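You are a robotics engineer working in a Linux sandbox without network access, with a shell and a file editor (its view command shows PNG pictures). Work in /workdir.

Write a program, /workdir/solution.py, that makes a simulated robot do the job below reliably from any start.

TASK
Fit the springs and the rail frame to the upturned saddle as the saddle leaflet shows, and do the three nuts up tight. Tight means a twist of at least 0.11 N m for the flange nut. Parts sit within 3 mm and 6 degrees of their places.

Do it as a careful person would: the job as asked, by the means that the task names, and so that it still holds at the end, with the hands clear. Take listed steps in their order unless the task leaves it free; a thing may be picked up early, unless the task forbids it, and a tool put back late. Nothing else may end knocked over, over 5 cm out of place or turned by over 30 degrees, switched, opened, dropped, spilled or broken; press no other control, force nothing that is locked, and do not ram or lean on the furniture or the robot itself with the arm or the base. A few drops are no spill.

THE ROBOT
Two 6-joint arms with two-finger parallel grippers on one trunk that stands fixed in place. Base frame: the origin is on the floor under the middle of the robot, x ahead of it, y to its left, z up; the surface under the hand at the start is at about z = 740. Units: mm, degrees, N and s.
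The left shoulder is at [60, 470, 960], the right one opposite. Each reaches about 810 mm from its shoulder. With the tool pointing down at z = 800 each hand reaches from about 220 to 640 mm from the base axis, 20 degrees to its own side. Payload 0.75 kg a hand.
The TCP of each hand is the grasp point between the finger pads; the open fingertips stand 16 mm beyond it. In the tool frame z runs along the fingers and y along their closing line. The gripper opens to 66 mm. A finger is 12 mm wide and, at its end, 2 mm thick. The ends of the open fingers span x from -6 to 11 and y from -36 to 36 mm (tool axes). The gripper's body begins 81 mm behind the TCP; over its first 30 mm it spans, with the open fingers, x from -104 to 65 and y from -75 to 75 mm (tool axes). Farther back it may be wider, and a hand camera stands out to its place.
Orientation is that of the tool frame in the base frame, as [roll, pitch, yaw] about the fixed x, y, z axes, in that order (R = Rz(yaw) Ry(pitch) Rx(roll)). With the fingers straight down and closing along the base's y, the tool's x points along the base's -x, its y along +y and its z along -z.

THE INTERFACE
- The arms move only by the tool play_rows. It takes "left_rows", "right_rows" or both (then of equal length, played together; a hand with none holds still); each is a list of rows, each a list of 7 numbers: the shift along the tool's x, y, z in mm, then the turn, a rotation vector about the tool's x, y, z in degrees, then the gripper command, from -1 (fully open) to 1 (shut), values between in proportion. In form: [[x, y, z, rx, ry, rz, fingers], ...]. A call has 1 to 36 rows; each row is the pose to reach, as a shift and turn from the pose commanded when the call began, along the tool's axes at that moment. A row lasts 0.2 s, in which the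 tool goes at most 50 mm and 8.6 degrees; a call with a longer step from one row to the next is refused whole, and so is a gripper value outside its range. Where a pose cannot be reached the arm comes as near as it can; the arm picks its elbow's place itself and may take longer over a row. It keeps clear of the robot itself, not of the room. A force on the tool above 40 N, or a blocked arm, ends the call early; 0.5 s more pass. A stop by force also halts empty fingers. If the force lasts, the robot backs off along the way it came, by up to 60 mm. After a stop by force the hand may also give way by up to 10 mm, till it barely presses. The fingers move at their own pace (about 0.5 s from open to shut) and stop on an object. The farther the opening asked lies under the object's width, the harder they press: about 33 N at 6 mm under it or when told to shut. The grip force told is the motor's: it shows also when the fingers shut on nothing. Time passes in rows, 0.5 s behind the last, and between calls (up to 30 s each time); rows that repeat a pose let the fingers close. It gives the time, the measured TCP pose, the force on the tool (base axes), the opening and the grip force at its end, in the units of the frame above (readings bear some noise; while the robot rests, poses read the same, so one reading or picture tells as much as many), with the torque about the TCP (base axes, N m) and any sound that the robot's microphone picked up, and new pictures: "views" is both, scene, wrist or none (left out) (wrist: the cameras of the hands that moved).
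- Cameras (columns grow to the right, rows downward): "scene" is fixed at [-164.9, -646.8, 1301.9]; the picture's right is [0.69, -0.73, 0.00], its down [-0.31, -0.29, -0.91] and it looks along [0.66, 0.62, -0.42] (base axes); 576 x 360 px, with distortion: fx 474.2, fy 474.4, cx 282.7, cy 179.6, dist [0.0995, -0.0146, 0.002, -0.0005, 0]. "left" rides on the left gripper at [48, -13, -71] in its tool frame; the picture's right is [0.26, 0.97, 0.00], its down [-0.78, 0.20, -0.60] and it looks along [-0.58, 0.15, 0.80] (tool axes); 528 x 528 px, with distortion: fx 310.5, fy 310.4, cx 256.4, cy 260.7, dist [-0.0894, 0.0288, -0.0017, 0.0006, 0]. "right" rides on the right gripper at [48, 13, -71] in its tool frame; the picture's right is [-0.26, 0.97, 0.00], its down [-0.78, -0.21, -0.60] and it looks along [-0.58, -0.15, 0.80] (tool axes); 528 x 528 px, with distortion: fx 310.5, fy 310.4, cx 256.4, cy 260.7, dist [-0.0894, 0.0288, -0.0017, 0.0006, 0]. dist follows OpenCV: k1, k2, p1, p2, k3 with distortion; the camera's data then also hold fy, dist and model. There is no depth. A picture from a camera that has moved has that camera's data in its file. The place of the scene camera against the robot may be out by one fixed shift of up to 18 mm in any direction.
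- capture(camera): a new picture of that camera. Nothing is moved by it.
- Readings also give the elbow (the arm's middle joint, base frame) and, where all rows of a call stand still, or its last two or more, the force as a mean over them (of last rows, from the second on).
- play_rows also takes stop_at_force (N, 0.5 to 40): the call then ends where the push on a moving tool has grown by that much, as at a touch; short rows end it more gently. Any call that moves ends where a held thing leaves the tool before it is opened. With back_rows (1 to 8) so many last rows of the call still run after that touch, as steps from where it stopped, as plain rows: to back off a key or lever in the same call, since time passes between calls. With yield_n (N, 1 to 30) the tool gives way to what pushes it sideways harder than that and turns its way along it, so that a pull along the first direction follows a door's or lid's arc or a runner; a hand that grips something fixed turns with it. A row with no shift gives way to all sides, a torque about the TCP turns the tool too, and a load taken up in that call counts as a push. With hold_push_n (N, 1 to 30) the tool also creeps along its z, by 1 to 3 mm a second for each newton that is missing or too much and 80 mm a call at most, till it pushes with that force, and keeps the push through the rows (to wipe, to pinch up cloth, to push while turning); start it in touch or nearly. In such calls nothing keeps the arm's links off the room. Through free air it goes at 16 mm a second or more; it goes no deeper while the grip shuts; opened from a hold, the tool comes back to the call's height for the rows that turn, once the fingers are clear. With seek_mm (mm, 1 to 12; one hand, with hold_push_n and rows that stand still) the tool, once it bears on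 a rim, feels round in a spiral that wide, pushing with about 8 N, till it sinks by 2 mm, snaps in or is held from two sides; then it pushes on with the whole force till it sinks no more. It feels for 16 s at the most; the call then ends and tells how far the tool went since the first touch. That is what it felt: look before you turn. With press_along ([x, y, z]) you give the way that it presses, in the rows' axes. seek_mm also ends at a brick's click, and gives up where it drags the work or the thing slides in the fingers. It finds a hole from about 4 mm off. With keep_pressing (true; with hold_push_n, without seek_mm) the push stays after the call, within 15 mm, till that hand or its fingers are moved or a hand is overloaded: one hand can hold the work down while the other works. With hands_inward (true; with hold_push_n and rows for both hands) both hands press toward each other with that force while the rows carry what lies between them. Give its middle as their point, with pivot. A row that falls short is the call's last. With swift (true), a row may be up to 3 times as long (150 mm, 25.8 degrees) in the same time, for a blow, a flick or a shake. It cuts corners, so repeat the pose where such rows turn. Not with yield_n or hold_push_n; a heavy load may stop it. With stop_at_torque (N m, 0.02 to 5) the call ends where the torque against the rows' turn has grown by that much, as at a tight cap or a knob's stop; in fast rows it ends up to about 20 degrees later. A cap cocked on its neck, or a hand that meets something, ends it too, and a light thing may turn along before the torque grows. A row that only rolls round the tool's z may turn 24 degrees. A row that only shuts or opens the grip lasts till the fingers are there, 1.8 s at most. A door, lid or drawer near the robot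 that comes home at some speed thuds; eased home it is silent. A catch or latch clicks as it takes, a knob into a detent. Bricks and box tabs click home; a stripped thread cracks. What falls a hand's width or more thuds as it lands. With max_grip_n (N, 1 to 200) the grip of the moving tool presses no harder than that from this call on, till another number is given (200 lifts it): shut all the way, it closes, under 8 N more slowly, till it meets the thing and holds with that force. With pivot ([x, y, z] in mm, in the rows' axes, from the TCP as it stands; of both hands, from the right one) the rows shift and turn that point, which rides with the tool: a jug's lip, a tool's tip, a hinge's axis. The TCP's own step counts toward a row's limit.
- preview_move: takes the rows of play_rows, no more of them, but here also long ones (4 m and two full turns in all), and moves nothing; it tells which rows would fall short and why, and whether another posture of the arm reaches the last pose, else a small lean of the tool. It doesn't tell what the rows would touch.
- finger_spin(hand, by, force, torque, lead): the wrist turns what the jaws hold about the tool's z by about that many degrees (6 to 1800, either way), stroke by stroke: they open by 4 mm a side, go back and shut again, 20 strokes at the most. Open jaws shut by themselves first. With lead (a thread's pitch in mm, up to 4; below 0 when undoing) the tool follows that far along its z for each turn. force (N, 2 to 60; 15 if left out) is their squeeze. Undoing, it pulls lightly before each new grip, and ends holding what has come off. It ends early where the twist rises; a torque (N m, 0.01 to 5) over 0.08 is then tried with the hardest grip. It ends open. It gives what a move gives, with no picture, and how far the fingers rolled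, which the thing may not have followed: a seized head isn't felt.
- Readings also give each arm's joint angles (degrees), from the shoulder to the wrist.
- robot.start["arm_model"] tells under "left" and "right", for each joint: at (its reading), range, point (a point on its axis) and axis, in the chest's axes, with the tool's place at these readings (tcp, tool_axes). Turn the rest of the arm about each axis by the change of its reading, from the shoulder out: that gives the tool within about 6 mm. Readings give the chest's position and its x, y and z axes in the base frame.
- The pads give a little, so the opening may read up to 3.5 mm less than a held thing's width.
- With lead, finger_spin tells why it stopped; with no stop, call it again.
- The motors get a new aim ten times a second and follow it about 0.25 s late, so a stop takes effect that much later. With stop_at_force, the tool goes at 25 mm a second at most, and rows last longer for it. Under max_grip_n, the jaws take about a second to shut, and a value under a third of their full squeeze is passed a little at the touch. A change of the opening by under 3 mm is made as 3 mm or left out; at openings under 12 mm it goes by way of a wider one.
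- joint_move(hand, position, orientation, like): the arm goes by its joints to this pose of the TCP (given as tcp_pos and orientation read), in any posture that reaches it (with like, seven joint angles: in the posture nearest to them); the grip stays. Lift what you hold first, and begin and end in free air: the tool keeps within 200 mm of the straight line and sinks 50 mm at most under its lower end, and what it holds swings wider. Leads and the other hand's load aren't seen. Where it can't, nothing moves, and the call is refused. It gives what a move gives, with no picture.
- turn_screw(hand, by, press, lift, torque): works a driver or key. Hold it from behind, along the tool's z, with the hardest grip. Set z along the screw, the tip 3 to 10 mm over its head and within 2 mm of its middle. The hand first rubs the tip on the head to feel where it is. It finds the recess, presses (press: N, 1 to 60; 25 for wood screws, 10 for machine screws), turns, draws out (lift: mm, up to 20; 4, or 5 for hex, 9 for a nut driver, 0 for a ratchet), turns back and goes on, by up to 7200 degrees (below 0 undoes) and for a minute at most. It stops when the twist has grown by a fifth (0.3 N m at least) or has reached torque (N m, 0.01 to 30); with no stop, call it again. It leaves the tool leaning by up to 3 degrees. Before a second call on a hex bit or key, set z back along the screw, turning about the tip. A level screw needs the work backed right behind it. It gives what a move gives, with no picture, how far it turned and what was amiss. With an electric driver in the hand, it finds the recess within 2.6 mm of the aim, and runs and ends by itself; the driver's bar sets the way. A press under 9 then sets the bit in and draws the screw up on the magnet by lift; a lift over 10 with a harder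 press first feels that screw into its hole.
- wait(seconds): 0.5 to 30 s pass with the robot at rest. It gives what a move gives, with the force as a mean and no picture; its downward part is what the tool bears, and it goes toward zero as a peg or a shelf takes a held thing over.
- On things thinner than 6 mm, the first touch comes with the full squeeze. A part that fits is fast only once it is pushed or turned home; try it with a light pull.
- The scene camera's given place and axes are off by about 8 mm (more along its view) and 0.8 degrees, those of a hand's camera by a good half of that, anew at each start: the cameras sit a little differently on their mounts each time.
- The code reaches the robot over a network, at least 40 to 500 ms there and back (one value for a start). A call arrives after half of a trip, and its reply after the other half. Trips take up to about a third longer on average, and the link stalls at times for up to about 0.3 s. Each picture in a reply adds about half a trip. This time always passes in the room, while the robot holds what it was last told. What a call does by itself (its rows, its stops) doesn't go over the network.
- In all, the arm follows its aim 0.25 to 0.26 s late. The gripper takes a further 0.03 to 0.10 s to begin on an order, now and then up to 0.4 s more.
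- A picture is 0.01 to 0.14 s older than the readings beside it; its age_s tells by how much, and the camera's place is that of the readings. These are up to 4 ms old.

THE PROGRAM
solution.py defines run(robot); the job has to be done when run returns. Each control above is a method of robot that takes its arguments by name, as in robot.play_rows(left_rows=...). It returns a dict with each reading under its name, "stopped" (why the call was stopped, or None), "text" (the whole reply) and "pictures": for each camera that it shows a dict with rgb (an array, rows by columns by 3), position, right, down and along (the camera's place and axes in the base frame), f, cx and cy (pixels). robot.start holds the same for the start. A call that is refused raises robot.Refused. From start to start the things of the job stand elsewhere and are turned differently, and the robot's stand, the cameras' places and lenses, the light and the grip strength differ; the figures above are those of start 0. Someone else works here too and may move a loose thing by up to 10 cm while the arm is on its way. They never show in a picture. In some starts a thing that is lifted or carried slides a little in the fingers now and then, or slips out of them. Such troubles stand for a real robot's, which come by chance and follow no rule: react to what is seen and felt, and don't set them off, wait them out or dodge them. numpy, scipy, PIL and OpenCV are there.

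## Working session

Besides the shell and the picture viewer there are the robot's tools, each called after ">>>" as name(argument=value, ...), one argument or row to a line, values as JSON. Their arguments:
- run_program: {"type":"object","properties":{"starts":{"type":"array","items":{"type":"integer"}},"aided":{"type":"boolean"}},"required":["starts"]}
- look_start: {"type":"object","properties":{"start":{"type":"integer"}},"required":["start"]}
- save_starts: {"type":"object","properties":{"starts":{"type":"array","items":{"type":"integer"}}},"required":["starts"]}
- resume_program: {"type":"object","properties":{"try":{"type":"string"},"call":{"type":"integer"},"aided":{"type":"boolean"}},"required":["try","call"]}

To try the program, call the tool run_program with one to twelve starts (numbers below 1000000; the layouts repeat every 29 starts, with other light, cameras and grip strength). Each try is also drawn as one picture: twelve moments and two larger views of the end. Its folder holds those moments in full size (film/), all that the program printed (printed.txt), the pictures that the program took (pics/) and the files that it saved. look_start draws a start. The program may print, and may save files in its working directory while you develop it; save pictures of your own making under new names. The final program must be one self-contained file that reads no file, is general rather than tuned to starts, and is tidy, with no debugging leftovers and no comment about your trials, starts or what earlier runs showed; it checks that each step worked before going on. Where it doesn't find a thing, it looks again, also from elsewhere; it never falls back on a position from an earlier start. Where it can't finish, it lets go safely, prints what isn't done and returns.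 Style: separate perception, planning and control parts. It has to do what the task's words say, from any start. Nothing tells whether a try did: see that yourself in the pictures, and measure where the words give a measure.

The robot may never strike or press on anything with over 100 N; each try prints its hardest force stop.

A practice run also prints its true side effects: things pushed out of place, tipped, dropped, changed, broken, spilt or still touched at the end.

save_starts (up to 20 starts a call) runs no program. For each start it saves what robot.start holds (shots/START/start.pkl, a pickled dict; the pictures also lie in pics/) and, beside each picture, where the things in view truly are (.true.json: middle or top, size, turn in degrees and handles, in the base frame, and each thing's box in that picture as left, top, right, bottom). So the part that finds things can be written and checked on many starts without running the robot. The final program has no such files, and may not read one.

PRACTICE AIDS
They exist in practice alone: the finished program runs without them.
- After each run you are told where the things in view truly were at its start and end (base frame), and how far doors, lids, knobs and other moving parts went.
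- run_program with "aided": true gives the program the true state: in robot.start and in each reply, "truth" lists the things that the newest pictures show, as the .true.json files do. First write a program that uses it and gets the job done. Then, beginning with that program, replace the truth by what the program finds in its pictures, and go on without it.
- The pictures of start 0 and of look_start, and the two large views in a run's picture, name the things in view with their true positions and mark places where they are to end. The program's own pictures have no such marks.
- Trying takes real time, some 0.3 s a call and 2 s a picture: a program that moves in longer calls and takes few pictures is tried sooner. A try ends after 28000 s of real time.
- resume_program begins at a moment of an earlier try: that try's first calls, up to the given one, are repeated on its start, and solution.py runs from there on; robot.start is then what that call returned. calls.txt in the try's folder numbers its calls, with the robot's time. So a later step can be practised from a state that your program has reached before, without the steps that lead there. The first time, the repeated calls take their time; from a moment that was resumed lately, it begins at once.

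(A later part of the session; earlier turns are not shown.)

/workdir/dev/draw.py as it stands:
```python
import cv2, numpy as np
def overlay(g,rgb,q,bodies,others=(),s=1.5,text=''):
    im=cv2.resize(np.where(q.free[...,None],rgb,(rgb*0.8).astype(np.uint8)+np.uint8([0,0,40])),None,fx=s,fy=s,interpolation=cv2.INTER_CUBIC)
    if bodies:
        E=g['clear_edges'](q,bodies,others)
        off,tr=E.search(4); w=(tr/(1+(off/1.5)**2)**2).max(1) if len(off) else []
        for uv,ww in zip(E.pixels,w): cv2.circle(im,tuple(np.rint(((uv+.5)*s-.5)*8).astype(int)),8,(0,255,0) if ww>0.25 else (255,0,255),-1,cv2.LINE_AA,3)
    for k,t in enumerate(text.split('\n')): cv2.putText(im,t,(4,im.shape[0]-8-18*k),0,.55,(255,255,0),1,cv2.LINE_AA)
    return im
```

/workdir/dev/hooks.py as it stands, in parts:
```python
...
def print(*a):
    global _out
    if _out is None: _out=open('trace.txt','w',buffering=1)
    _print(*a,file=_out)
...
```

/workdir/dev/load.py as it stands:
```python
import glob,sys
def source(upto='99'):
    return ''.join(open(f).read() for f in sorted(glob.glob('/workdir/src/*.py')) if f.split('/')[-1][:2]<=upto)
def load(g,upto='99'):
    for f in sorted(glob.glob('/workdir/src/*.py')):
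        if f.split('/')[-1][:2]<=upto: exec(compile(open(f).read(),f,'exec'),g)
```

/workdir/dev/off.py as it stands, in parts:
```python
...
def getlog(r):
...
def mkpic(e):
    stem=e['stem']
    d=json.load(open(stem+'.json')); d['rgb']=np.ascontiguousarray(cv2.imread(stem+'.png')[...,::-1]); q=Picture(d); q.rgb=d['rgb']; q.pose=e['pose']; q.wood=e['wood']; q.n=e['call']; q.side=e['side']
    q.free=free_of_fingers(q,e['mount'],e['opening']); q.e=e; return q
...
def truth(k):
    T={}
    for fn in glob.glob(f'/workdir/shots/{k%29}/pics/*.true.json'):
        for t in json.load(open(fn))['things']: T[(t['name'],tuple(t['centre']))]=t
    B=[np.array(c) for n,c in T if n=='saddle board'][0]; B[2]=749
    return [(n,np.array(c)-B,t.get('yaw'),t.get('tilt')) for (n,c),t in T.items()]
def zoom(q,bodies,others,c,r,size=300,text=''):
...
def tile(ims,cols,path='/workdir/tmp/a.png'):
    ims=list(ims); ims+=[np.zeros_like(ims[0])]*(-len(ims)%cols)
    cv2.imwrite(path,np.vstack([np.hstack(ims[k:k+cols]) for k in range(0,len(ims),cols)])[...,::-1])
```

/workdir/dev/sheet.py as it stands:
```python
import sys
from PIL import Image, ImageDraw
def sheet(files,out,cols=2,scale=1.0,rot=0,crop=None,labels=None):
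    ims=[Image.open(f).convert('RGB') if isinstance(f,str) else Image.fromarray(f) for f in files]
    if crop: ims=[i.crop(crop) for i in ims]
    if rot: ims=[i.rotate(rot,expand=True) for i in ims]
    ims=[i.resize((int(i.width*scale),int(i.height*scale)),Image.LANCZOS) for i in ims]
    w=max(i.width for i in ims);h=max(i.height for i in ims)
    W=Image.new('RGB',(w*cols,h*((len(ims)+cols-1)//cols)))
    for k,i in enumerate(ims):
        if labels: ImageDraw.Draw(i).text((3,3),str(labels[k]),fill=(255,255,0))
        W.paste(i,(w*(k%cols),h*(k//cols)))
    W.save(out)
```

```bash
cd /workdir; sed -n 348,356p runs/020_start3/trace.txt | cut -c1-260; python3 - <<'E'
import sys; sys.path.insert(0,'dev')
from off import *
L=getlog('020_3')
for e in L:
    if e['kind']=='call' and e['call'] in (103,): print(e['reply']['text'][:1500])
for e in L:
    if e['kind']=='call' and e['reply'].get('truth'):
        for x in e['reply']['truth']:
            if 'nose' in x['name']: print(e['call'],x)
print(truth(3)); print(truth(25))
E
```

```text
STEP fit nose spring on the nose stud c101 t312 rt480
  l c102 t318 rt486 tip [-170.5 318.5 242.6] err [1.8 0.1 -2.2 0.3 0.4 0.0] q [-19 -96 107 -3 77 -21] F [6 -3 1] tw 0.02 op 53.6
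PLAN nose spring right cost 0.1+0.2 pitch 79->10 yaw 108->50 from [-160.0 -29.4 6.9] to [-24.6 -89.4 22.7]
  r c103 t324 rt490 tip [-180.9 -33.3 155.2] err [-0.7 -4.0 92.5 1.1 1.3 -2.0] q [87 -35 73 -84 77 -13] F [-1 1 3] tw -0.05 op 66.0 STOPPED
SAY c103 t324 rt490 Setback: the right arm was stopped on its way.
JOB recover c103 t324 rt490
  r c104 t326 rt491 tip [-180.8 -34.6 154.9] err [0.1 -1.4 -10.4 -1.3 -0.1 0.4] q [87 -35 73 -84 77 -14] F [-0 1 -3] tw -0.01 op 66.0
  jump r c105 t326 rt492 tip [-180.9 -34.5 155.0] err [-0.1 0.1 0.1 0.0 -0.0 0.0]
STEP fit nose spring on the nose stud c105 t326 rt492
time: 323.5
left_tcp_pos: [310.3, 372.3, 1007.2]
left_orientation: [-176.1, 0.7, -176.7]
left_force: [2.4, -1.3, 0.5]
left_torque: [0.02, 0.11, 0.02]
left_opening: 53.6
left_grasp_force: 0.0
left_joint angles: [18.8, -17.5, 0.0, 118.6, 3.5, 76.8, 21.4]
left_elbow: [29.1, 480.8, 1264.1]
right_tcp_pos: [284.0, 26.4, 904.5]
right_orientation: [-109.0, -48.2, -72.7]
right_force: [-0.8, 0.6, 3.4]
right_torque: [-0.01, -0.07, -0.3]
right_opening: 66.0
right_grasp_force: 0.1
right_joint angles: [86.5, 44.2, 0.0, 84.1, -83.9, 77.3, -12.9]
right_elbow: [74.7, -219.0, 1134.0]
right hand out of reach, approached as far as the arm can: row 26 (row 26: the arm would meet the robot's body; short by 7.0 mm and 2.0 degrees)
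right joints allow a turn about the tool's z of: [180.0, 0.0]
chest position: [-0.1, -0.0, 960.1]
chest axes: [[1.0, 0.0, 0.0], [0.0, 1.0, 0.0], [0.0, 0.0, 1.0]]
1 {'name': 'small nose spring', 'centre': [301.0, 27.0, 751.0], 'size': [24.0, 23.0, 40.0], 'yaw': -90.0, 'tilt': 90, 'foot_top_z': [740.0, 763.0]}
2 {'name': 'small nose spring', 'centre': [301.0, 27.0, 751.0], 'size': [24.0, 23.0, 40.0], 'yaw': -90.0, 'tilt': 90, 'foot_top_z': [740.0, 763.0]}
3 {'name': 'small nose spring', 'centre': [301.0, 27.0, 751.0], 'size': [24.0, 23.0, 40.0], 'yaw': -90.0, 'tilt': 90, 'foot_top_z': [740.0, 763.0]}
4 {'name': 'small nose spring', 'centre': [301.0, 27.0, 751.0], 'size': [24.0, 23.0, 40.0], 'yaw': -90.0, 'tilt': 90, 'foot_top_z': [740.0, 763.0]}
5 {'name': 'small nose spring', 'centre': [301.0, 27.0, 751.0], 'size': [24.0, 23.0, 40.0], 'yaw': -90.0, 'tilt': 90, 'foot_top_z': [740.0, 763.0]}
6 {'name': 'small nose spring', 'centre': [301.0, 27.0, 751.0], 'size': [24.0, 23.0, 40.0], 'yaw': -90.0, 'tilt': 90, 'foot_top_z': [740.0, 763.0]}
7 {'name': 'small nose spring', 'centre': [301.0, 27.0, 751.0], 'size': [24.0, 23.0, 40.0], 'yaw': -90.0, 'tilt': 90, 'foot_top_z': [740.0, 763.0]}
8 {'name': 'small nose spring', 'centre': [301.0, 27.0, 751.0], 'size': [24.0, 23.0, 40.0], 'yaw': -90.0, 'tilt': 90, 'foot_top_z': [740.0, 763.0]}
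9 {'name': 'small nose spring', 'centre': [301.0, 27.0, 751.0], 'size': [24.0, 23.0, 40.0], 'yaw': -90.0, 'tilt': 90, 'foot_top_z': [740.0, 763.0]}
10 {'name': 'small nose spring', 'centre': [301.0, 27.0, 751.0], 'size': [24.0, 23.0, 40.0], 'yaw': -90.0, 'tilt': 90, 'foot_top_z': [740.0, 763.0]}
11 {'name': 'small nose spring', 'centre': [301.0, 27.0, 751.0], 'size': [24.0, 23.0, 40.0], 'yaw': -90.0, 'tilt': 90, 'foot_top_z': [740.0, 763.0]}
12 {'name': 'small nose spring', 'centre': [301.0, 27.0, 751.0], 'size': [24.0, 23.0, 40.0], 'yaw': -90.0, 'tilt': 90, 'foot_top_z': [740.0, 763.0]}
13 {'name': 'small nose spring', 'centre': [301.0, 27.0, 751.0], 'size': [24.0, 23.0, 40.0], 'yaw': -90.0, 'tilt': 90, 'foot_top_z': [740.0, 763.0]}
14 {'name': 'small nose spring', 'centre': [301.0, 27.0, 751.0], 'size': [24.0, 23.0, 40.0], 'yaw': -90.0, 'tilt': 90, 'foot_top_z': [740.0, 763.0]}
15 {'name': 'small nose spring', 'centre': [301.0, 27.0, 751.0], 'size': [24.0, 23.0, 40.0], 'yaw': -90.0, 'tilt': 90, 'foot_top_z': [740.0, 763.0]}
16 {'name': 'small nose spring', 'centre': [301.0, 27.0, 751.0], 'size': [24.0, 23.0, 40.0], 'yaw': -90.0, 'tilt': 90, 'foot_top_z': [740.0, 763.0]}
17 {'name': 'small nose spring', 'centre': [301.0, 27.0, 751.0], 'size': [24.0, 23.0, 40.0], 'yaw': -90.0, 'tilt': 90, 'foot_top_z': [740.0, 763.0]}
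18 {'name': 'small nose spring', 'centre': [301.0, 27.0, 751.0], 'size': [24.0, 23.0, 40.0], 'yaw': -90.0, 'tilt': 90, 'foot_top_z': [740.0, 763.0]}
19 {'name': 'small nose spring', 'centre': [301.0, 27.0, 751.0], 'size': [24.0, 23.0, 40.0], 'yaw': -90.0, 'tilt': 90, 'foot_top_z': [740.0, 763.0]}
20 {'name': 'small nose spring', 'centre': [301.0, 27.0, 751.0], 'size': [24.0, 23.0, 40.0], 'yaw': -90.0, 'tilt': 90, 'foot_top_z': [740.0, 763.0]}
21 {'name': 'small nose spring', 'centre': [301.0, 27.0, 751.0], 'size': [24.0, 23.0, 40.0], 'yaw': -90.0, 'tilt': 90, 'foot_top_z': [740.0, 763.0]}
22 {'name': 'small nose spring', 'centre': [301.0, 27.0, 751.0], 'size': [24.0, 23.0, 40.0], 'yaw': -90.0, 'tilt': 90, 'foot_top_z': [740.0, 763.0]}
23 {'name': 'small nose spring', 'centre': [301.0, 27.0, 751.0], 'size': [24.0, 23.0, 40.0], 'yaw': -90.0, 'tilt': 90, 'foot_top_z': [740.0, 763.0]}
24 {'name': 'small nose spring', 'centre': [301.0, 27.0, 751.0], 'size': [24.0, 23.0, 40.0], 'yaw': -90.0, 'tilt': 90, 'foot_top_z': [740.0, 763.0]}
25 {'name': 'small nose spring', 'centre': [301.0, 27.0, 751.0], 'size': [24.0, 23.0, 40.0], 'yaw': -90.0, 'tilt': 90, 'foot_top_z': [740.0, 763.0]}
26 {'name': 'small nose spring', 'centre': [301.0, 27.0, 751.0], 'size': [24.0, 23.0, 40.0], 'yaw': -90.0, 'tilt': 90, 'foot_top_z': [740.0, 763.0]}
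27 {'name': 'small nose spring', 'centre': [301.0, 27.0, 751.0], 'size': [24.0, 23.0, 40.0], 'yaw': -90.0, 'tilt': 90, 'foot_top_z': [740.0, 763.0]}
28 {'name': 'small nose spring', 'centre': [301.0, 27.0, 751.0], 'size': [24.0, 23.0, 40.0], 'yaw': -90.0, 'tilt': 90, 'foot_top_z': [740.0, 763.0]}
29 {'name': 'small nose spring', 'centre': [301.0, 27.0, 751.0], 'size': [24.0, 23.0, 40.0], 'yaw': -90.0, 'tilt': 90, 'foot_top_z': [740.0, 763.0]}
30 {'name': 'small nose spring', 'centre': [301.0, 27.0, 751.0], 'size': [24.0, 23.0, 40.0], 'yaw': -90.0, 'tilt': 90, 'foot_top_z': [740.0, 763.0]}
31 {'name': 'small nose spring', 'centre': [301.0, 27.0, 751.0], 'size': [24.0, 23.0, 40.0], 'yaw': -90.0, 'tilt': 90, 'foot_top_z': [740.0, 763.0]}
32 {'name': 'small nose spring', 'centre': [301.0, 27.0, 751.0], 'size': [24.0, 23.0, 40.0], 'yaw': -90.0, 'tilt': 90, 'foot_top_z': [740.0, 763.0]}
33 {'name': 'small nose spring', 'centre': [301.0, 27.0, 751.0], 'size': [24.0, 23.0, 40.0], 'yaw': -90.0, 'tilt': 90, 'foot_top_z': [740.0, 763.0]}
34 {'name': 'small nose spring', 'centre': [301.0, 27.0, 751.0], 'size': [24.0, 23.0, 40.0], 'yaw': -90.0, 'tilt': 90, 'foot_top_z': [740.0, 763.0]}
35 {'name': 'small nose spring', 'centre': [301.0, 27.0, 751.0], 'size': [24.0, 23.0, 40.0], 'yaw': -90.0, 'tilt': 90, 'foot_top_z': [740.0, 763.0]}
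36 {'name': 'small nose spring', 'centre': [301.0, 27.0, 751.0], 'size': [24.0, 23.0, 40.0], 'yaw': -90.0, 'tilt': 90, 'foot_top_z': [740.0, 763.0]}
37 {'name': 'small nose spring', 'centre': [301.0, 27.0, 751.0], 'size': [24.0, 23.0, 40.0], 'yaw': -90.0, 'tilt': 90, 'foot_top_z': [740.0, 763.0]}
38 {'name': 'small nose spring', 'centre': [301.0, 27.0, 751.0], 'size': [24.0, 23.0, 40.0], 'yaw': -90.0, 'tilt': 90, 'foot_top_z': [740.0, 763.0]}
39 {'name': 'small nose spring', 'centre': [301.0, 27.0, 751.0], 'size': [24.0, 23.0, 40.0], 'yaw': -90.0, 'tilt': 90, 'foot_top_z': [740.0, 763.0]}
40 {'name': 'small nose spring', 'centre': [301.0, 27.0, 751.0], 'size': [24.0, 23.0, 40.0], 'yaw': -90.0, 'tilt': 90, 'foot_top_z': [740.0, 763.0]}
41 {'name': 'small nose spring', 'centre': [301.0, 27.0, 751.0], 'size': [24.0, 23.0, 40.0], 'yaw': -90.0, 'tilt': 90, 'foot_top_z': [740.0, 763.0]}
42 {'name': 'small nose spring', 'centre': [301.0, 27.0, 751.0], 'size': [24.0, 23.0, 40.0], 'yaw': -90.0, 'tilt': 90, 'foot_top_z': [740.0, 763.0]}
43 {'name': 'small nose spring', 'centre': [301.0, 27.0, 751.0], 'size': [24.0, 23.0, 40.0], 'yaw': -90.0, 'tilt': 90, 'foot_top_z': [740.0, 763.0]}
44 {'name': 'small nose spring', 'centre': [301.0, 27.0, 751.0], 'size': [24.0, 23.0, 40.0], 'yaw': -90.0, 'tilt': 90, 'foot_top_z': [740.0, 763.0]}
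45 {'name': 'small nose spring', 'centre': [301.0, 27.0, 751.0], 'size': [24.0, 23.0, 40.0], 'yaw': -90.0, 'tilt': 90, 'foot_top_z': [740.0, 763.0]}
46 {'name': 'small nose spring', 'centre': [301.0, 27.0, 751.0], 'size': [24.0, 23.0, 40.0], 'yaw': -90.0, 'tilt': 90, 'foot_top_z': [740.0, 763.0]}
47 {'name': 'small nose spring', 'centre': [301.0, 27.0, 751.0], 'size': [24.0, 23.0, 40.0], 'yaw': -90.0, 'tilt': 90, 'foot_top_z': [740.0, 763.0]}
48 {'name': 'small nose spring', 'centre': [301.0, 27.0, 751.0], 'size': [24.0, 23.0, 40.0], 'yaw': -90.0, 'tilt': 90, 'foot_top_z': [740.0, 763.0]}
49 {'name': 'small nose spring', 'centre': [301.0, 27.0, 751.0], 'size': [24.0, 23.0, 40.0], 'yaw': -90.0, 'tilt': 90, 'foot_top_z': [740.0, 763.0]}
50 {'name': 'small nose spring', 'centre': [301.0, 27.0, 751.0], 'size': [24.0, 23.0, 40.0], 'yaw': -90.0, 'tilt': 90, 'foot_top_z': [740.0, 763.0]}
51 {'name': 'small nose spring', 'centre': [301.0, 27.0, 751.0], 'size': [24.0, 23.0, 40.0], 'yaw': -90.0, 'tilt': 90, 'foot_top_z': [740.0, 763.0]}
52 {'name': 'small nose spring', 'centre': [301.0, 27.0, 751.0], 'size': [24.0, 23.0, 40.0], 'yaw': -90.0, 'tilt': 90, 'foot_top_z': [740.0, 763.0]}
53 {'name': 'small nose spring', 'centre': [301.0, 27.0, 751.0], 'size': [24.0, 23.0, 40.0], 'yaw': -90.0, 'tilt': 90, 'foot_top_z': [740.0, 763.0]}
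54 {'name': 'small nose spring', 'centre': [301.0, 27.0, 751.0], 'size': [24.0, 23.0, 40.0], 'yaw': -90.0, 'tilt': 90, 'foot_top_z': [740.0, 763.0]}
55 {'name': 'small nose spring', 'centre': [301.0, 27.0, 751.0], 'size': [24.0, 23.0, 40.0], 'yaw': -90.0, 'tilt': 90, 'foot_top_z': [740.0, 763.0]}
56 {'name': 'small nose spring', 'centre': [301.0, 27.0, 751.0], 'size': [24.0, 23.0, 40.0], 'yaw': -90.0, 'tilt': 90, 'foot_top_z': [740.0, 763.0]}
57 {'name': 'small nose spring', 'centre': [301.0, 27.0, 751.0], 'size': [24.0, 23.0, 40.0], 'yaw': -90.0, 'tilt': 90, 'foot_top_z': [740.0, 763.0]}
58 {'name': 'small nose spring', 'centre': [301.0, 27.0, 751.0], 'size': [24.0, 23.0, 40.0], 'yaw': -90.0, 'tilt': 90, 'foot_top_z': [740.0, 763.0]}
59 {'name': 'small nose spring', 'centre': [301.0, 27.0, 751.0], 'size': [24.0, 23.0, 40.0], 'yaw': -90.0, 'tilt': 90, 'foot_top_z': [740.0, 763.0]}
60 {'name': 'small nose spring', 'centre': [301.0, 27.0, 751.0], 'size': [24.0, 23.0, 40.0], 'yaw': -90.0, 'tilt': 90, 'foot_top_z': [740.0, 763.0]}
61 {'name': 'small nose spring', 'centre': [301.0, 27.0, 751.0], 'size': [24.0, 23.0, 40.0], 'yaw': -90.0, 'tilt': 90, 'foot_top_z': [740.0, 763.0]}
62 {'name': 'small nose spring', 'centre': [301.0, 27.0, 751.0], 'size': [24.0, 23.0, 40.0], 'yaw': -90.0, 'tilt': 90, 'foot_top_z': [740.0, 763.0]}
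63 {'name': 'small nose spring', 'centre': [301.0, 27.0, 751.0], 'size': [24.0, 23.0, 40.0], 'yaw': -90.0, 'tilt': 90, 'foot_top_z': [740.0, 763.0]}
64 {'name': 'small nose spring', 'centre': [301.0, 27.0, 751.0], 'size': [24.0, 23.0, 40.0], 'yaw': -90.0, 'tilt': 90, 'foot_top_z': [740.0, 763.0]}
65 {'name': 'small nose spring', 'centre': [301.0, 27.0, 751.0], 'size': [24.0, 23.0, 40.0], 'yaw': -90.0, 'tilt': 90, 'foot_top_z': [740.0, 763.0]}
66 {'name': 'small nose spring', 'centre': [301.0, 27.0, 751.0], 'size': [24.0, 23.0, 40.0], 'yaw': -90.0, 'tilt': 90, 'foot_top_z': [740.0, 763.0]}
67 {'name': 'small nose spring', 'centre': [301.0, 27.0, 751.0], 'size': [24.0, 23.0, 40.0], 'yaw': -90.0, 'tilt': 90, 'foot_top_z': [740.0, 763.0]}
68 {'name': 'small nose spring', 'centre': [301.0, 27.0, 751.0], 'size': [24.0, 23.0, 40.0], 'yaw': -90.0, 'tilt': 90, 'foot_top_z': [740.0, 763.0]}
69 {'name': 'small nose spring', 'centre': [301.0, 27.0, 751.0], 'size': [24.0, 23.0, 40.0], 'yaw': -90.0, 'tilt': 90, 'foot_top_z': [740.0, 763.0]}
70 {'name': 'small nose spring', 'centre': [301.0, 27.0, 751.0], 'size': [24.0, 23.0, 40.0], 'yaw': -90.0, 'tilt': 90, 'foot_top_z': [740.0, 763.0]}
71 {'name': 'small nose spring', 'centre': [301.0, 27.0, 751.0], 'size': [24.0, 23.0, 40.0], 'yaw': -90.0, 'tilt': 90, 'foot_top_z': [740.0, 763.0]}
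72 {'name': 'small nose spring', 'centre': [301.0, 27.0, 751.0], 'size': [24.0, 23.0, 40.0], 'yaw': -90.0, 'tilt': 90, 'foot_top_z': [740.0, 763.0]}
73 {'name': 'small nose spring', 'centre': [301.0, 27.0, 751.0], 'size': [24.0, 23.0, 40.0], 'yaw': -90.0, 'tilt': 90, 'foot_top_z': [740.0, 763.0]}
74 {'name': 'small nose spring', 'centre': [301.0, 27.0, 751.0], 'size': [24.0, 23.0, 40.0], 'yaw': -90.0, 'tilt': 90, 'foot_top_z': [740.0, 763.0]}
75 {'name': 'small nose spring', 'centre': [301.0, 27.0, 751.0], 'size': [24.0, 23.0, 40.0], 'yaw': -90.0, 'tilt': 90, 'foot_top_z': [740.0, 763.0]}
76 {'name': 'small nose spring', 'centre': [301.0, 27.0, 751.0], 'size': [24.0, 23.0, 40.0], 'yaw': -90.0, 'tilt': 90, 'foot_top_z': [740.0, 763.0]}
77 {'name': 'small nose spring', 'centre': [301.0, 27.0, 751.0], 'size': [24.0, 23.0, 40.0], 'yaw': -90.0, 'tilt': 90, 'foot_top_z': [740.0, 763.0]}
78 {'name': 'small nose spring', 'centre': [301.0, 27.0, 751.0], 'size': [24.0, 23.0, 40.0], 'yaw': -90.0, 'tilt': 90, 'foot_top_z': [740.0, 763.0]}
79 {'name': 'small nose spring', 'centre': [301.0, 27.0, 751.0], 'size': [24.0, 23.0, 40.0], 'yaw': -90.0, 'tilt': 90, 'foot_top_z': [740.0, 763.0]}
80 {'name': 'small nose spring', 'centre': [301.0, 27.0, 751.0], 'size': [24.0, 23.0, 40.0], 'yaw': -90.0, 'tilt': 90, 'foot_top_z': [740.0, 763.0]}
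81 {'name': 'small nose spring', 'centre': [301.0, 27.0, 751.0], 'size': [24.0, 23.0, 40.0], 'yaw': -90.0, 'tilt': 90, 'foot_top_z': [740.0, 763.0]}
82 {'name': 'small nose spring', 'centre': [301.0, 27.0, 751.0], 'size': [24.0, 23.0, 40.0], 'yaw': -90.0, 'tilt': 90, 'foot_top_z': [740.0, 763.0]}
83 {'name': 'small nose spring', 'centre': [301.0, 27.0, 751.0], 'size': [24.0, 23.0, 40.0], 'yaw': -90.0, 'tilt': 90, 'foot_top_z': [740.0, 763.0]}
84 {'name': 'small nose spring', 'centre': [301.0, 27.0, 751.0], 'size': [24.0, 23.0, 40.0], 'yaw': -90.0, 'tilt': 90, 'foot_top_z': [740.0, 763.0]}
85 {'name': 'small nose spring', 'centre': [301.0, 27.0, 751.0], 'size': [24.0, 23.0, 40.0], 'yaw': -90.0, 'tilt': 90, 'foot_top_z': [740.0, 763.0]}
86 {'name': 'small nose spring', 'centre': [301.0, 27.0, 751.0], 'size': [24.0, 23.0, 40.0], 'yaw': -90.0, 'tilt': 90, 'foot_top_z': [740.0, 763.0]}
87 {'name': 'small nose spring', 'centre': [301.0, 27.0, 751.0], 'size': [24.0, 23.0, 40.0], 'yaw': -90.0, 'tilt': 90, 'foot_top_z': [740.0, 763.0]}
88 {'name': 'small nose spring', 'centre': [301.0, 27.0, 751.0], 'size': [24.0, 23.0, 40.0], 'yaw': -90.0, 'tilt': 90, 'foot_top_z': [740.0, 763.0]}
89 {'name': 'small nose spring', 'centre': [301.0, 27.0, 751.0], 'size': [24.0, 23.0, 40.0], 'yaw': -90.0, 'tilt': 90, 'foot_top_z': [740.0, 763.0]}
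90 {'name': 'small nose spring', 'centre': [301.0, 27.0, 751.0], 'size': [24.0, 23.0, 40.0], 'yaw': -90.0, 'tilt': 90, 'foot_top_z': [740.0, 763.0]}
< truncated lines 121-133 >
...03 {'name': 'small nose spring', 'centre': [301.0, 27.0, 751.0], 'size': [24.0, 23.0, 40.0], 'yaw': -90.0, 'tilt': 90, 'foot_top_z': [740.0, 763.0]}
104 {'name': 'small nose spring', 'centre': [301.0, 27.0, 751.0], 'size': [24.0, 23.0, 40.0], 'yaw': -90.0, 'tilt': 90, 'foot_top_z': [740.0, 763.0]}
105 {'name': 'small nose spring', 'centre': [301.0, 27.0, 751.0], 'size': [24.0, 23.0, 40.0], 'yaw': -90.0, 'tilt': 90, 'foot_top_z': [740.0, 763.0]}
106 {'name': 'small nose spring', 'centre': [301.0, 27.0, 751.0], 'size': [24.0, 23.0, 40.0], 'yaw': -90.0, 'tilt': 90, 'foot_top_z': [740.0, 763.0]}
107 {'name': 'small nose spring', 'centre': [301.0, 27.0, 751.0], 'size': [24.0, 23.0, 40.0], 'yaw': -90.0, 'tilt': 90, 'foot_top_z': [740.0, 763.0]}
108 {'name': 'small nose spring', 'centre': [301.0, 27.0, 751.0], 'size': [24.0, 23.0, 40.0], 'yaw': -90.0, 'tilt': 90, 'foot_top_z': [740.0, 763.0]}
109 {'name': 'small nose spring', 'centre': [301.0, 27.0, 751.0], 'size': [24.0, 23.0, 40.0], 'yaw': -90.0, 'tilt': 90, 'foot_top_z': [740.0, 763.0]}
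110 {'name': 'small nose spring', 'centre': [301.0, 27.0, 751.0], 'size': [24.0, 23.0, 40.0], 'yaw': -90.0, 'tilt': 90, 'foot_top_z': [740.0, 763.0]}
111 {'name': 'small nose spring', 'centre': [301.0, 27.0, 751.0], 'size': [24.0, 23.0, 40.0], 'yaw': -90.0, 'tilt': 90, 'foot_top_z': [740.0, 763.0]}
112 {'name': 'small nose spring', 'centre': [301.0, 27.0, 751.0], 'size': [24.0, 23.0, 40.0], 'yaw': -90.0, 'tilt': 90, 'foot_top_z': [740.0, 763.0]}
113 {'name': 'small nose spring', 'centre': [301.0, 27.0, 751.0], 'size': [24.0, 23.0, 40.0], 'yaw': -90.0, 'tilt': 90, 'foot_top_z': [740.0, 763.0]}
114 {'name': 'small nose spring', 'centre': [301.0, 27.0, 751.0], 'size': [24.0, 23.0, 40.0], 'yaw': -90.0, 'tilt': 90, 'foot_top_z': [740.0, 763.0]}
115 {'name': 'small nose spring', 'centre': [301.0, 27.0, 751.0], 'size': [24.0, 23.0, 40.0], 'yaw': -90.0, 'tilt': 90, 'foot_top_z': [740.0, 763.0]}
116 {'name': 'small nose spring', 'centre': [301.0, 27.0, 751.0], 'size': [24.0, 23.0, 40.0], 'yaw': -90.0, 'tilt': 90, 'foot_top_z': [740.0, 763.0]}
117 {'name': 'small nose spring', 'centre': [301.0, 27.0, 751.0], 'size': [24.0, 23.0, 40.0], 'yaw': -90.0, 'tilt': 90, 'foot_top_z': [740.0, 763.0]}
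118 {'name': 'small nose spring', 'centre': [301.0, 27.0, 751.0], 'size': [24.0, 23.0, 40.0], 'yaw': -90.0, 'tilt': 90, 'foot_top_z': [740.0, 763.0]}
119 {'name': 'small nose spring', 'centre': [301.0, 27.0, 751.0], 'size': [24.0, 23.0, 40.0], 'yaw': -90.0, 'tilt': 90, 'foot_top_z': [740.0, 763.0]}
120 {'name': 'small nose spring', 'centre': [301.0, 27.0, 751.0], 'size': [24.0, 23.0, 40.0], 'yaw': -90.0, 'tilt': 90, 'foot_top_z': [740.0, 763.0]}
121 {'name': 'small nose spring', 'centre': [301.0, 27.0, 751.0], 'size': [24.0, 23.0, 40.0], 'yaw': -90.0, 'tilt': 90, 'foot_top_z': [740.0, 763.0]}
122 {'name': 'small nose spring', 'centre': [301.0, 27.0, 751.0], 'size': [24.0, 23.0, 40.0], 'yaw': -90.0, 'tilt': 90, 'foot_top_z': [740.0, 763.0]}
123 {'name': 'small nose spring', 'centre': [301.0, 27.0, 751.0], 'size': [24.0, 23.0, 40.0], 'yaw': -90.0, 'tilt': 90, 'foot_top_z': [740.0, 763.0]}
124 {'name': 'small nose spring', 'centre': [301.0, 27.0, 751.0], 'size': [24.0, 23.0, 40.0], 'yaw': -90.0, 'tilt': 90, 'foot_top_z': [740.0, 763.0]}
125 {'name': 'small nose spring', 'centre': [301.0, 27.0, 751.0], 'size': [24.0, 23.0, 40.0], 'yaw': -90.0, 'tilt': 90, 'foot_top_z': [740.0, 763.0]}
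126 {'name': 'small nose spring', 'centre': [301.0, 27.0, 751.0], 'size': [24.0, 23.0, 40.0], 'yaw': -90.0, 'tilt': 90, 'foot_top_z': [740.0, 763.0]}
127 {'name': 'small nose spring', 'centre': [301.0, 27.0, 751.0], 'size': [24.0, 23.0, 40.0], 'yaw': -90.0, 'tilt': 90, 'foot_top_z': [740.0, 763.0]}
128 {'name': 'small nose spring', 'centre': [301.0, 27.0, 751.0], 'size': [24.0, 23.0, 40.0], 'yaw': -90.0, 'tilt': 90, 'foot_top_z': [740.0, 763.0]}
129 {'name': 'small nose spring', 'centre': [301.0, 27.0, 751.0], 'size': [24.0, 23.0, 40.0], 'yaw': -90.0, 'tilt': 90, 'foot_top_z': [740.0, 763.0]}
130 {'name': 'small nose spring', 'centre': [301.0, 27.0, 751.0], 'size': [24.0, 23.0, 40.0], 'yaw': -90.0, 'tilt': 90, 'foot_top_z': [740.0, 763.0]}
131 {'name': 'small nose spring', 'centre': [301.0, 27.0, 751.0], 'size': [24.0, 23.0, 40.0], 'yaw': -90.0, 'tilt': 90, 'foot_top_z': [740.0, 763.0]}
132 {'name': 'small nose spring', 'centre': [301.0, 27.0, 751.0], 'size': [24.0, 23.0, 40.0], 'yaw': -90.0, 'tilt': 90, 'foot_top_z': [740.0, 763.0]}
133 {'name': 'small nose spring', 'centre': [301.0, 27.0, 751.0], 'size': [24.0, 23.0, 40.0], 'yaw': -90.0, 'tilt': 90, 'foot_top_z': [740.0, 763.0]}
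134 {'name': 'small nose spring', 'centre': [301.0, 27.0, 751.0], 'size': [24.0, 23.0, 40.0], 'yaw': -90.0, 'tilt': 90, 'foot_top_z': [740.0, 763.0]}
135 {'name': 'small nose spring', 'centre': [301.0, 27.0, 751.0], 'size': [24.0, 23.0, 40.0], 'yaw': -90.0, 'tilt': 90, 'foot_top_z': [740.0, 763.0]}
136 {'name': 'small nose spring', 'centre': [301.0, 27.0, 751.0], 'size': [24.0, 23.0, 40.0], 'yaw': -90.0, 'tilt': 90, 'foot_top_z': [740.0, 763.0]}
137 {'name': 'small nose spring', 'centre': [301.0, 27.0, 751.0], 'size': [24.0, 23.0, 40.0], 'yaw': -90.0, 'tilt': 90, 'foot_top_z': [740.0, 763.0]}
138 {'name': 'small nose spring', 'centre': [301.0, 27.0, 751.0], 'size': [24.0, 23.0, 40.0], 'yaw': -90.0, 'tilt': 90, 'foot_top_z': [740.0, 763.0]}
139 {'name': 'small nose spring', 'centre': [301.0, 27.0, 751.0], 'size': [24.0, 23.0, 40.0], 'yaw': -90.0, 'tilt': 90, 'foot_top_z': [740.0, 763.0]}
140 {'name': 'small nose spring', 'centre': [301.0, 27.0, 751.0], 'size': [24.0, 23.0, 40.0], 'yaw': -90.0, 'tilt': 90, 'foot_top_z': [740.0, 763.0]}
141 {'name': 'small nose spring', 'centre': [301.0, 27.0, 751.0], 'size': [24.0, 23.0, 40.0], 'yaw': -90.0, 'tilt': 90, 'foot_top_z': [740.0, 763.0]}
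142 {'name': 'small nose spring', 'centre': [301.0, 27.0, 751.0], 'size': [24.0, 23.0, 40.0], 'yaw': -90.0, 'tilt': 90, 'foot_top_z': [740.0, 763.0]}
143 {'name': 'small nose spring', 'centre': [301.0, 27.0, 751.0], 'size': [24.0, 23.0, 40.0], 'yaw': -90.0, 'tilt': 90, 'foot_top_z': [740.0, 763.0]}
144 {'name': 'small nose spring', 'centre': [301.0, 27.0, 751.0], 'size': [24.0, 23.0, 40.0], 'yaw': -90.0, 'tilt': 90, 'foot_top_z': [740.0, 763.0]}
145 {'name': 'small nose spring', 'centre': [301.0, 27.0, 751.0], 'size': [24.0, 23.0, 40.0], 'yaw': -90.0, 'tilt': 90, 'foot_top_z': [740.0, 763.0]}
146 {'name': 'small nose spring', 'centre': [301.0, 27.0, 751.0], 'size': [24.0, 23.0, 40.0], 'yaw': -90.0, 'tilt': 90, 'foot_top_z': [740.0, 763.0]}
147 {'name': 'small nose spring', 'centre': [301.0, 27.0, 751.0], 'size': [24.0, 23.0, 40.0], 'yaw': -90.0, 'tilt': 90, 'foot_top_z': [740.0, 763.0]}
148 {'name': 'small nose spring', 'centre': [301.0, 27.0, 751.0], 'size': [24.0, 23.0, 40.0], 'yaw': -90.0, 'tilt': 90, 'foot_top_z': [740.0, 763.0]}
149 {'name': 'small nose spring', 'centre': [301.0, 27.0, 751.0], 'size': [24.0, 23.0, 40.0], 'yaw': -90.0, 'tilt': 90, 'foot_top_z': [740.0, 763.0]}
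150 {'name': 'small nose spring', 'centre': [301.0, 27.0, 751.0], 'size': [24.0, 23.0, 40.0], 'yaw': -90.0, 'tilt': 90, 'foot_top_z': [740.0, 763.0]}
151 {'name': 'small nose spring', 'centre': [301.0, 27.0, 751.0], 'size': [24.0, 23.0, 40.0], 'yaw': -90.0, 'tilt': 90, 'foot_top_z': [740.0, 763.0]}
152 {'name': 'small nose spring', 'centre': [301.0, 27.0, 751.0], 'size': [24.0, 23.0, 40.0], 'yaw': -90.0, 'tilt': 90, 'foot_top_z': [740.0, 763.0]}
153 {'name': 'small nose spring', 'centre': [301.0, 27.0, 751.0], 'size': [24.0, 23.0, 40.0], 'yaw': -90.0, 'tilt': 90, 'foot_top_z': [740.0, 763.0]}
154 {'name': 'small nose spring', 'centre': [301.0, 27.0, 751.0], 'size': [24.0, 23.0, 40.0], 'yaw': -90.0, 'tilt': 90, 'foot_top_z': [740.0, 763.0]}
155 {'name': 'small nose spring', 'centre': [301.0, 27.0, 751.0], 'size': [24.0, 23.0, 40.0], 'yaw': -90.0, 'tilt': 90, 'foot_top_z': [740.0, 763.0]}
156 {'name': 'small nose spring', 'centre': [301.0, 27.0, 751.0], 'size': [24.0, 23.0, 40.0], 'yaw': -90.0, 'tilt': 90, 'foot_top_z': [740.0, 763.0]}
157 {'name': 'small nose spring', 'centre': [301.0, 27.0, 751.0], 'size': [24.0, 23.0, 40.0], 'yaw': -90.0, 'tilt': 90, 'foot_top_z': [740.0, 763.0]}
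158 {'name': 'small nose spring', 'centre': [301.0, 27.0, 751.0], 'size': [24.0, 23.0, 40.0], 'yaw': -90.0, 'tilt': 90, 'foot_top_z': [740.0, 763.0]}
159 {'name': 'small nose spring', 'centre': [301.0, 27.0, 751.0], 'size': [24.0, 23.0, 40.0], 'yaw': -90.0, 'tilt': 90, 'foot_top_z': [740.0, 763.0]}
160 {'name': 'small nose spring', 'centre': [301.0, 27.0, 751.0], 'size': [24.0, 23.0, 40.0], 'yaw': -90.0, 'tilt': 90, 'foot_top_z': [740.0, 763.0]}
161 {'name': 'small nose spring', 'centre': [301.0, 27.0, 751.0], 'size': [24.0, 23.0, 40.0], 'yaw': -90.0, 'tilt': 90, 'foot_top_z': [740.0, 763.0]}
162 {'name': 'small nose spring', 'centre': [301.0, 27.0, 751.0], 'size': [24.0, 23.0, 40.0], 'yaw': -90.0, 'tilt': 90, 'foot_top_z': [740.0, 763.0]}
163 {'name': 'small nose spring', 'centre': [301.0, 27.0, 751.0], 'size': [24.0, 23.0, 40.0], 'yaw': -90.0, 'tilt': 90, 'foot_top_z': [740.0, 763.0]}
164 {'name': 'small nose spring', 'centre': [301.0, 27.0, 751.0], 'size': [24.0, 23.0, 40.0], 'yaw': -90.0, 'tilt': 90, 'foot_top_z': [740.0, 763.0]}
165 {'name': 'small nose spring', 'centre': [301.0, 27.0, 751.0], 'size': [24.0, 23.0, 40.0], 'yaw': -90.0, 'tilt': 90, 'foot_top_z': [740.0, 763.0]}
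166 {'name': 'small nose spring', 'centre': [301.0, 27.0, 751.0], 'size': [24.0, 23.0, 40.0], 'yaw': -90.0, 'tilt': 90, 'foot_top_z': [740.0, 763.0]}
167 {'name': 'small nose spring', 'centre': [301.0, 27.0, 751.0], 'size': [24.0, 23.0, 40.0], 'yaw': -90.0, 'tilt': 90, 'foot_top_z': [740.0, 763.0]}
168 {'name': 'small nose spring', 'centre': [301.0, 27.0, 751.0], 'size': [24.0, 23.0, 40.0], 'yaw': -90.0, 'tilt': 90, 'foot_top_z': [740.0, 763.0]}
169 {'name': 'small nose spring', 'centre': [301.0, 27.0, 751.0], 'size': [24.0, 23.0, 40.0], 'yaw': -90.0, 'tilt': 90, 'foot_top_z': [740.0, 763.0]}
170 {'name': 'small nose spring', 'centre': [301.0, 27.0, 751.0], 'size': [24.0, 23.0, 40.0], 'yaw': -90.0, 'tilt': 90, 'foot_top_z': [740.0, 763.0]}
171 {'name': 'small nose spring', 'centre': [301.0, 27.0, 751.0], 'size': [24.0, 23.0, 40.0], 'yaw': -90.0, 'tilt': 90, 'foot_top_z': [740.0, 763.0]}
172 {'name': 'small nose spring', 'centre': [301.0, 27.0, 751.0], 'size': [24.0, 23.0, 40.0], 'yaw': -90.0, 'tilt': 90, 'foot_top_z': [740.0, 763.0]}
173 {'name': 'small nose spring', 'centre': [301.0, 27.0, 751.0], 'size': [24.0, 23.0, 40.0], 'yaw': -90.0, 'tilt': 90, 'foot_top_z': [740.0, 763.0]}
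174 {'name': 'small nose spring', 'centre': [301.0, 27.0, 751.0], 'size': [24.0, 23.0, 40.0], 'yaw': -90.0, 'tilt': 90, 'foot_top_z': [740.0, 763.0]}
175 {'name': 'small nose spring', 'centre': [301.0, 27.0, 751.0], 'size': [24.0, 23.0, 40.0], 'yaw': -90.0, 'tilt': 90, 'foot_top_z': [740.0, 763.0]}
176 {'name': 'small nose spring', 'centre': [301.0, 27.0, 751.0], 'size': [24.0, 23.0, 40.0], 'yaw': -90.0, 'tilt': 90, 'foot_top_z': [740.0, 763.0]}
177 {'name': 'small nose spring', 'centre': [301.0, 27.0, 751.0], 'size': [24.0, 23.0, 40.0], 'yaw': -90.0, 'tilt': 90, 'foot_top_z': [740.0, 763.0]}
178 {'name': 'small nose spring', 'centre': [301.0, 27.0, 751.0], 'size': [24.0, 23.0, 40.0], 'yaw': -90.0, 'tilt': 90, 'foot_top_z': [740.0, 763.0]}
179 {'name': 'small nose spring', 'centre': [301.0, 27.0, 751.0], 'size': [24.0, 23.0, 40.0], 'yaw': -90.0, 'tilt': 90, 'foot_top_z': [740.0, 763.0]}
180 {'name': 'small nose spring', 'centre': [301.0, 27.0, 751.0], 'size': [24.0, 23.0, 40.0], 'yaw': -90.0, 'tilt': 90, 'foot_top_z': [740.0, 763.0]}
181 {'name': 'small nose spring', 'centre': [301.0, 27.0, 751.0], 'size': [24.0, 23.0, 40.0], 'yaw': -90.0, 'tilt': 90, 'foot_top_z': [740.0, 763.0]}
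182 {'name': 'small nose spring', 'centre': [301.0, 27.0, 751.0], 'size': [24.0, 23.0, 40.0], 'yaw': -90.0, 'tilt': 90, 'foot_top_z': [740.0, 763.0]}
183 {'name': 'small nose spring', 'centre': [301.0, 27.0, 751.0], 'size': [24.0, 23.0, 40.0], 'yaw': -90.0, 'tilt': 90, 'foot_top_z': [740.0, 763.0]}
184 {'name': 'small nose spring', 'centre': [301.0, 27.0, 751.0], 'size': [24.0, 23.0, 40.0], 'yaw': -90.0, 'tilt': 90, 'foot_top_z': [740.0, 763.0]}
185 {'name': 'small nose spring', 'centre': [301.0, 27.0, 751.0], 'size': [24.0, 23.0, 40.0], 'yaw': -90.0, 'tilt': 90, 'foot_top_z': [740.0, 763.0]}
186 {'name': 'small nose spring', 'centre': [301.0, 27.0, 751.0], 'size': [24.0, 23.0, 40.0], 'yaw': -90.0, 'tilt': 90, 'foot_top_z': [740.0, 763.0]}
187 {'name': 'small nose spring', 'centre': [301.0, 27.0, 751.0], 'size': [24.0, 23.0, 40.0], 'yaw': -90.0, 'tilt': 90, 'foot_top_z': [740.0, 763.0]}
188 {'name': 'small nose spring', 'centre': [301.0, 27.0, 751.0], 'size': [24.0, 23.0, 40.0], 'yaw': -90.0, 'tilt': 90, 'foot_top_z': [740.0, 763.0]}
189 {'name': 'small nose spring', 'centre': [301.0, 27.0, 751.0], 'size': [24.0, 23.0, 40.0], 'yaw': -90.0, 'tilt': 90, 'foot_top_z': [740.0, 763.0]}
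190 {'name': 'small nose spring', 'centre': [301.0, 27.0, 751.0], 'size': [24.0, 23.0, 40.0], 'yaw': -90.0, 'tilt': 90, 'foot_top_z': [740.0, 763.0]}
191 {'name': 'small nose spring', 'centre': [301.0, 27.0, 751.0], 'size': [24.0, 23.0, 40.0], 'yaw': -90.0, 'tilt': 90, 'foot_top_z': [740.0, 763.0]}
[('spring cup', array([-95., 190.,  12.]), -90.0, 0), ('spring cup', array([-95., 330.,   8.]), -90.0, 180), ('large coil spring', array([-167.,  383.,   21.]), 91.0, 0), ('spring cup', array([-20., 190.,  12.]), -90.0, 0), ('spring cup', array([-20., 330.,   8.]), -90.0, 180), ('large coil spring', array([-20., 260.,  30.]), -90.0, 0), ('small nose spring', array([-179.,  -33.,    2.]), -90.0, 90), ('rail frame', array([ -55., -259.,   24.]), -98.0, 16), ('cross brace', array([ 70., 285.,  11.]), -90.0, 0), ('flange nut', array([  75., -177.,   13.]), -90.0, 0), ('flange nut', array([  75., -239.,   13.]), -90.0, 0), ('flange nut', array([  75., -301.,   13.]), -90.0, 0), ('saddle top', array([-25.,   5.,  56.]), -90.0, 0), ('saddle board', array([ 0.,  0., 15.]), -90.0, 0)]
[('spring cup', array([-95., 190.,  12.]), -90.0, 0), ('spring cup', array([-95., 330.,   8.]), -90.0, 180), ('large coil spring', array([135., 334.,  30.]), 104.0, 0), ('spring cup', array([-20., 190.,  12.]), -90.0, 0), ('spring cup', array([-20., 330.,   8.]), -90.0, 180), ('large coil spring', array([132., 131.,  30.]), -149.0, 0), ('small nose spring', array([-182.,  382.,    2.]), -128.0, 90), ('rail frame', array([ -61., -329.,   15.]), -174.0, 10), ('cross brace', array([ 70., 285.,  11.]), -90.0, 0), ('flange nut', array([  75., -177.,   13.]), -90.0, 0), ('flange nut', array([  75., -239.,   13.]), -90.0, 0), ('flange nut', array([  75., -301.,   13.]), -90.0, 0), ('saddle top', array([-25.,   5.,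  56.]), -90.0, 0), ('saddle board', array([ 0.,  0., 15.]), -90.0, 0)]
```

View /workdir/runs/020_start3/film.png

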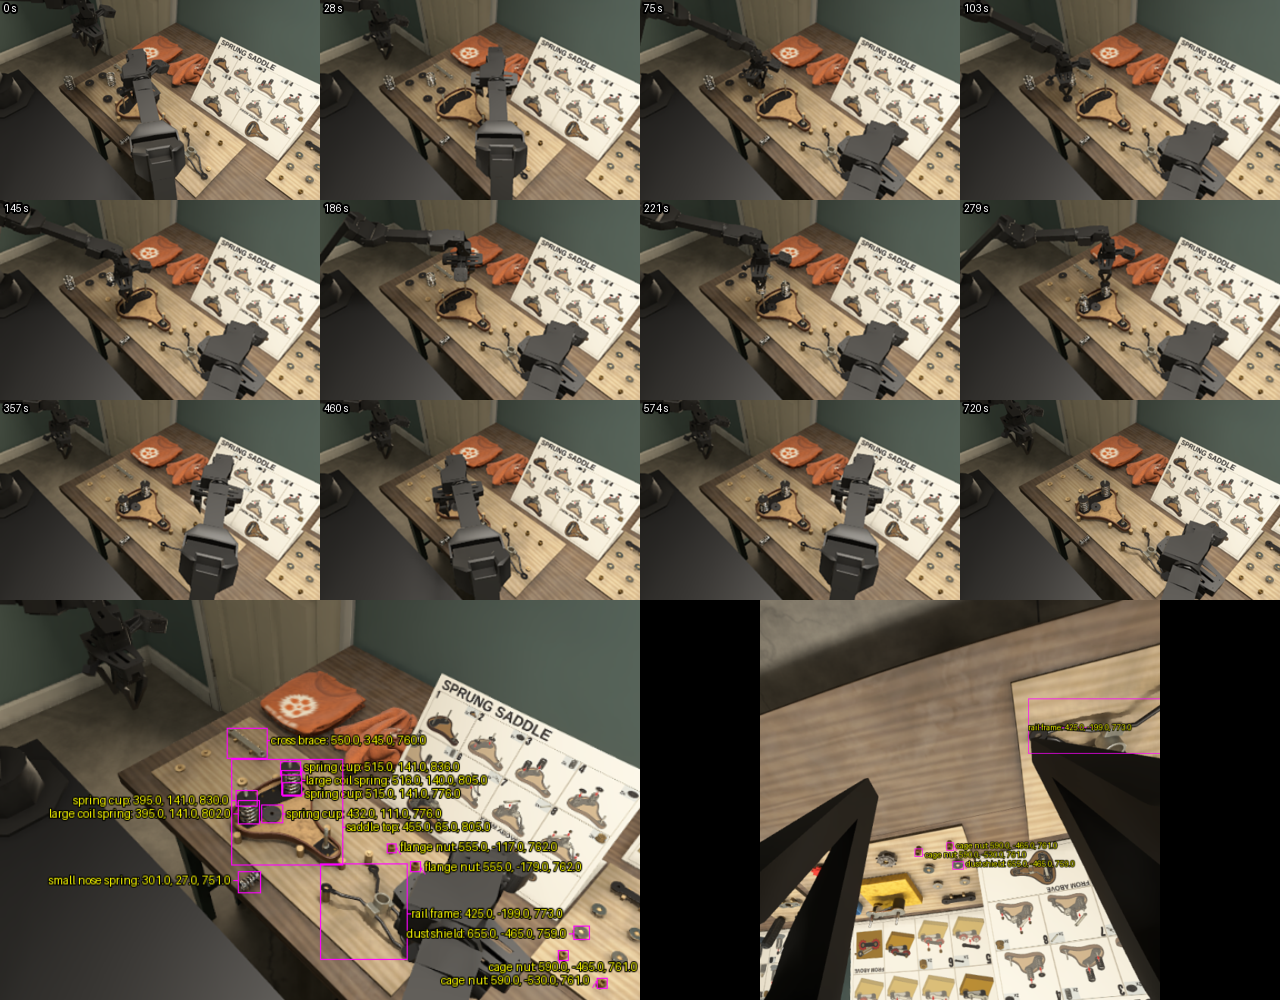

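```bash
cd /workdir; cat > dev/t_seat.py <<'E'
from off import *
ims=[]
for r in ('020_0','020_1','020_3','020_7','020_14','020_21'):
    L=getlog(r)
    for e in L:
        if e['kind']=='fit' and e['by']=='check_seat' and e['name']==[sys.argv[1]]:
            q=[mkpic(s) for s in L if s['kind']=='see' and s['call']==e['n']][0]
            ims.append(zoom(q,[],[],e['start'][:3,3]+(0,0,4),45,256,f"{r} {e['share']:.2f}"))
tile(ims,4)
E
cd dev; python3 t_seat.py "lower spring cup"
```

```text
(no output)
```

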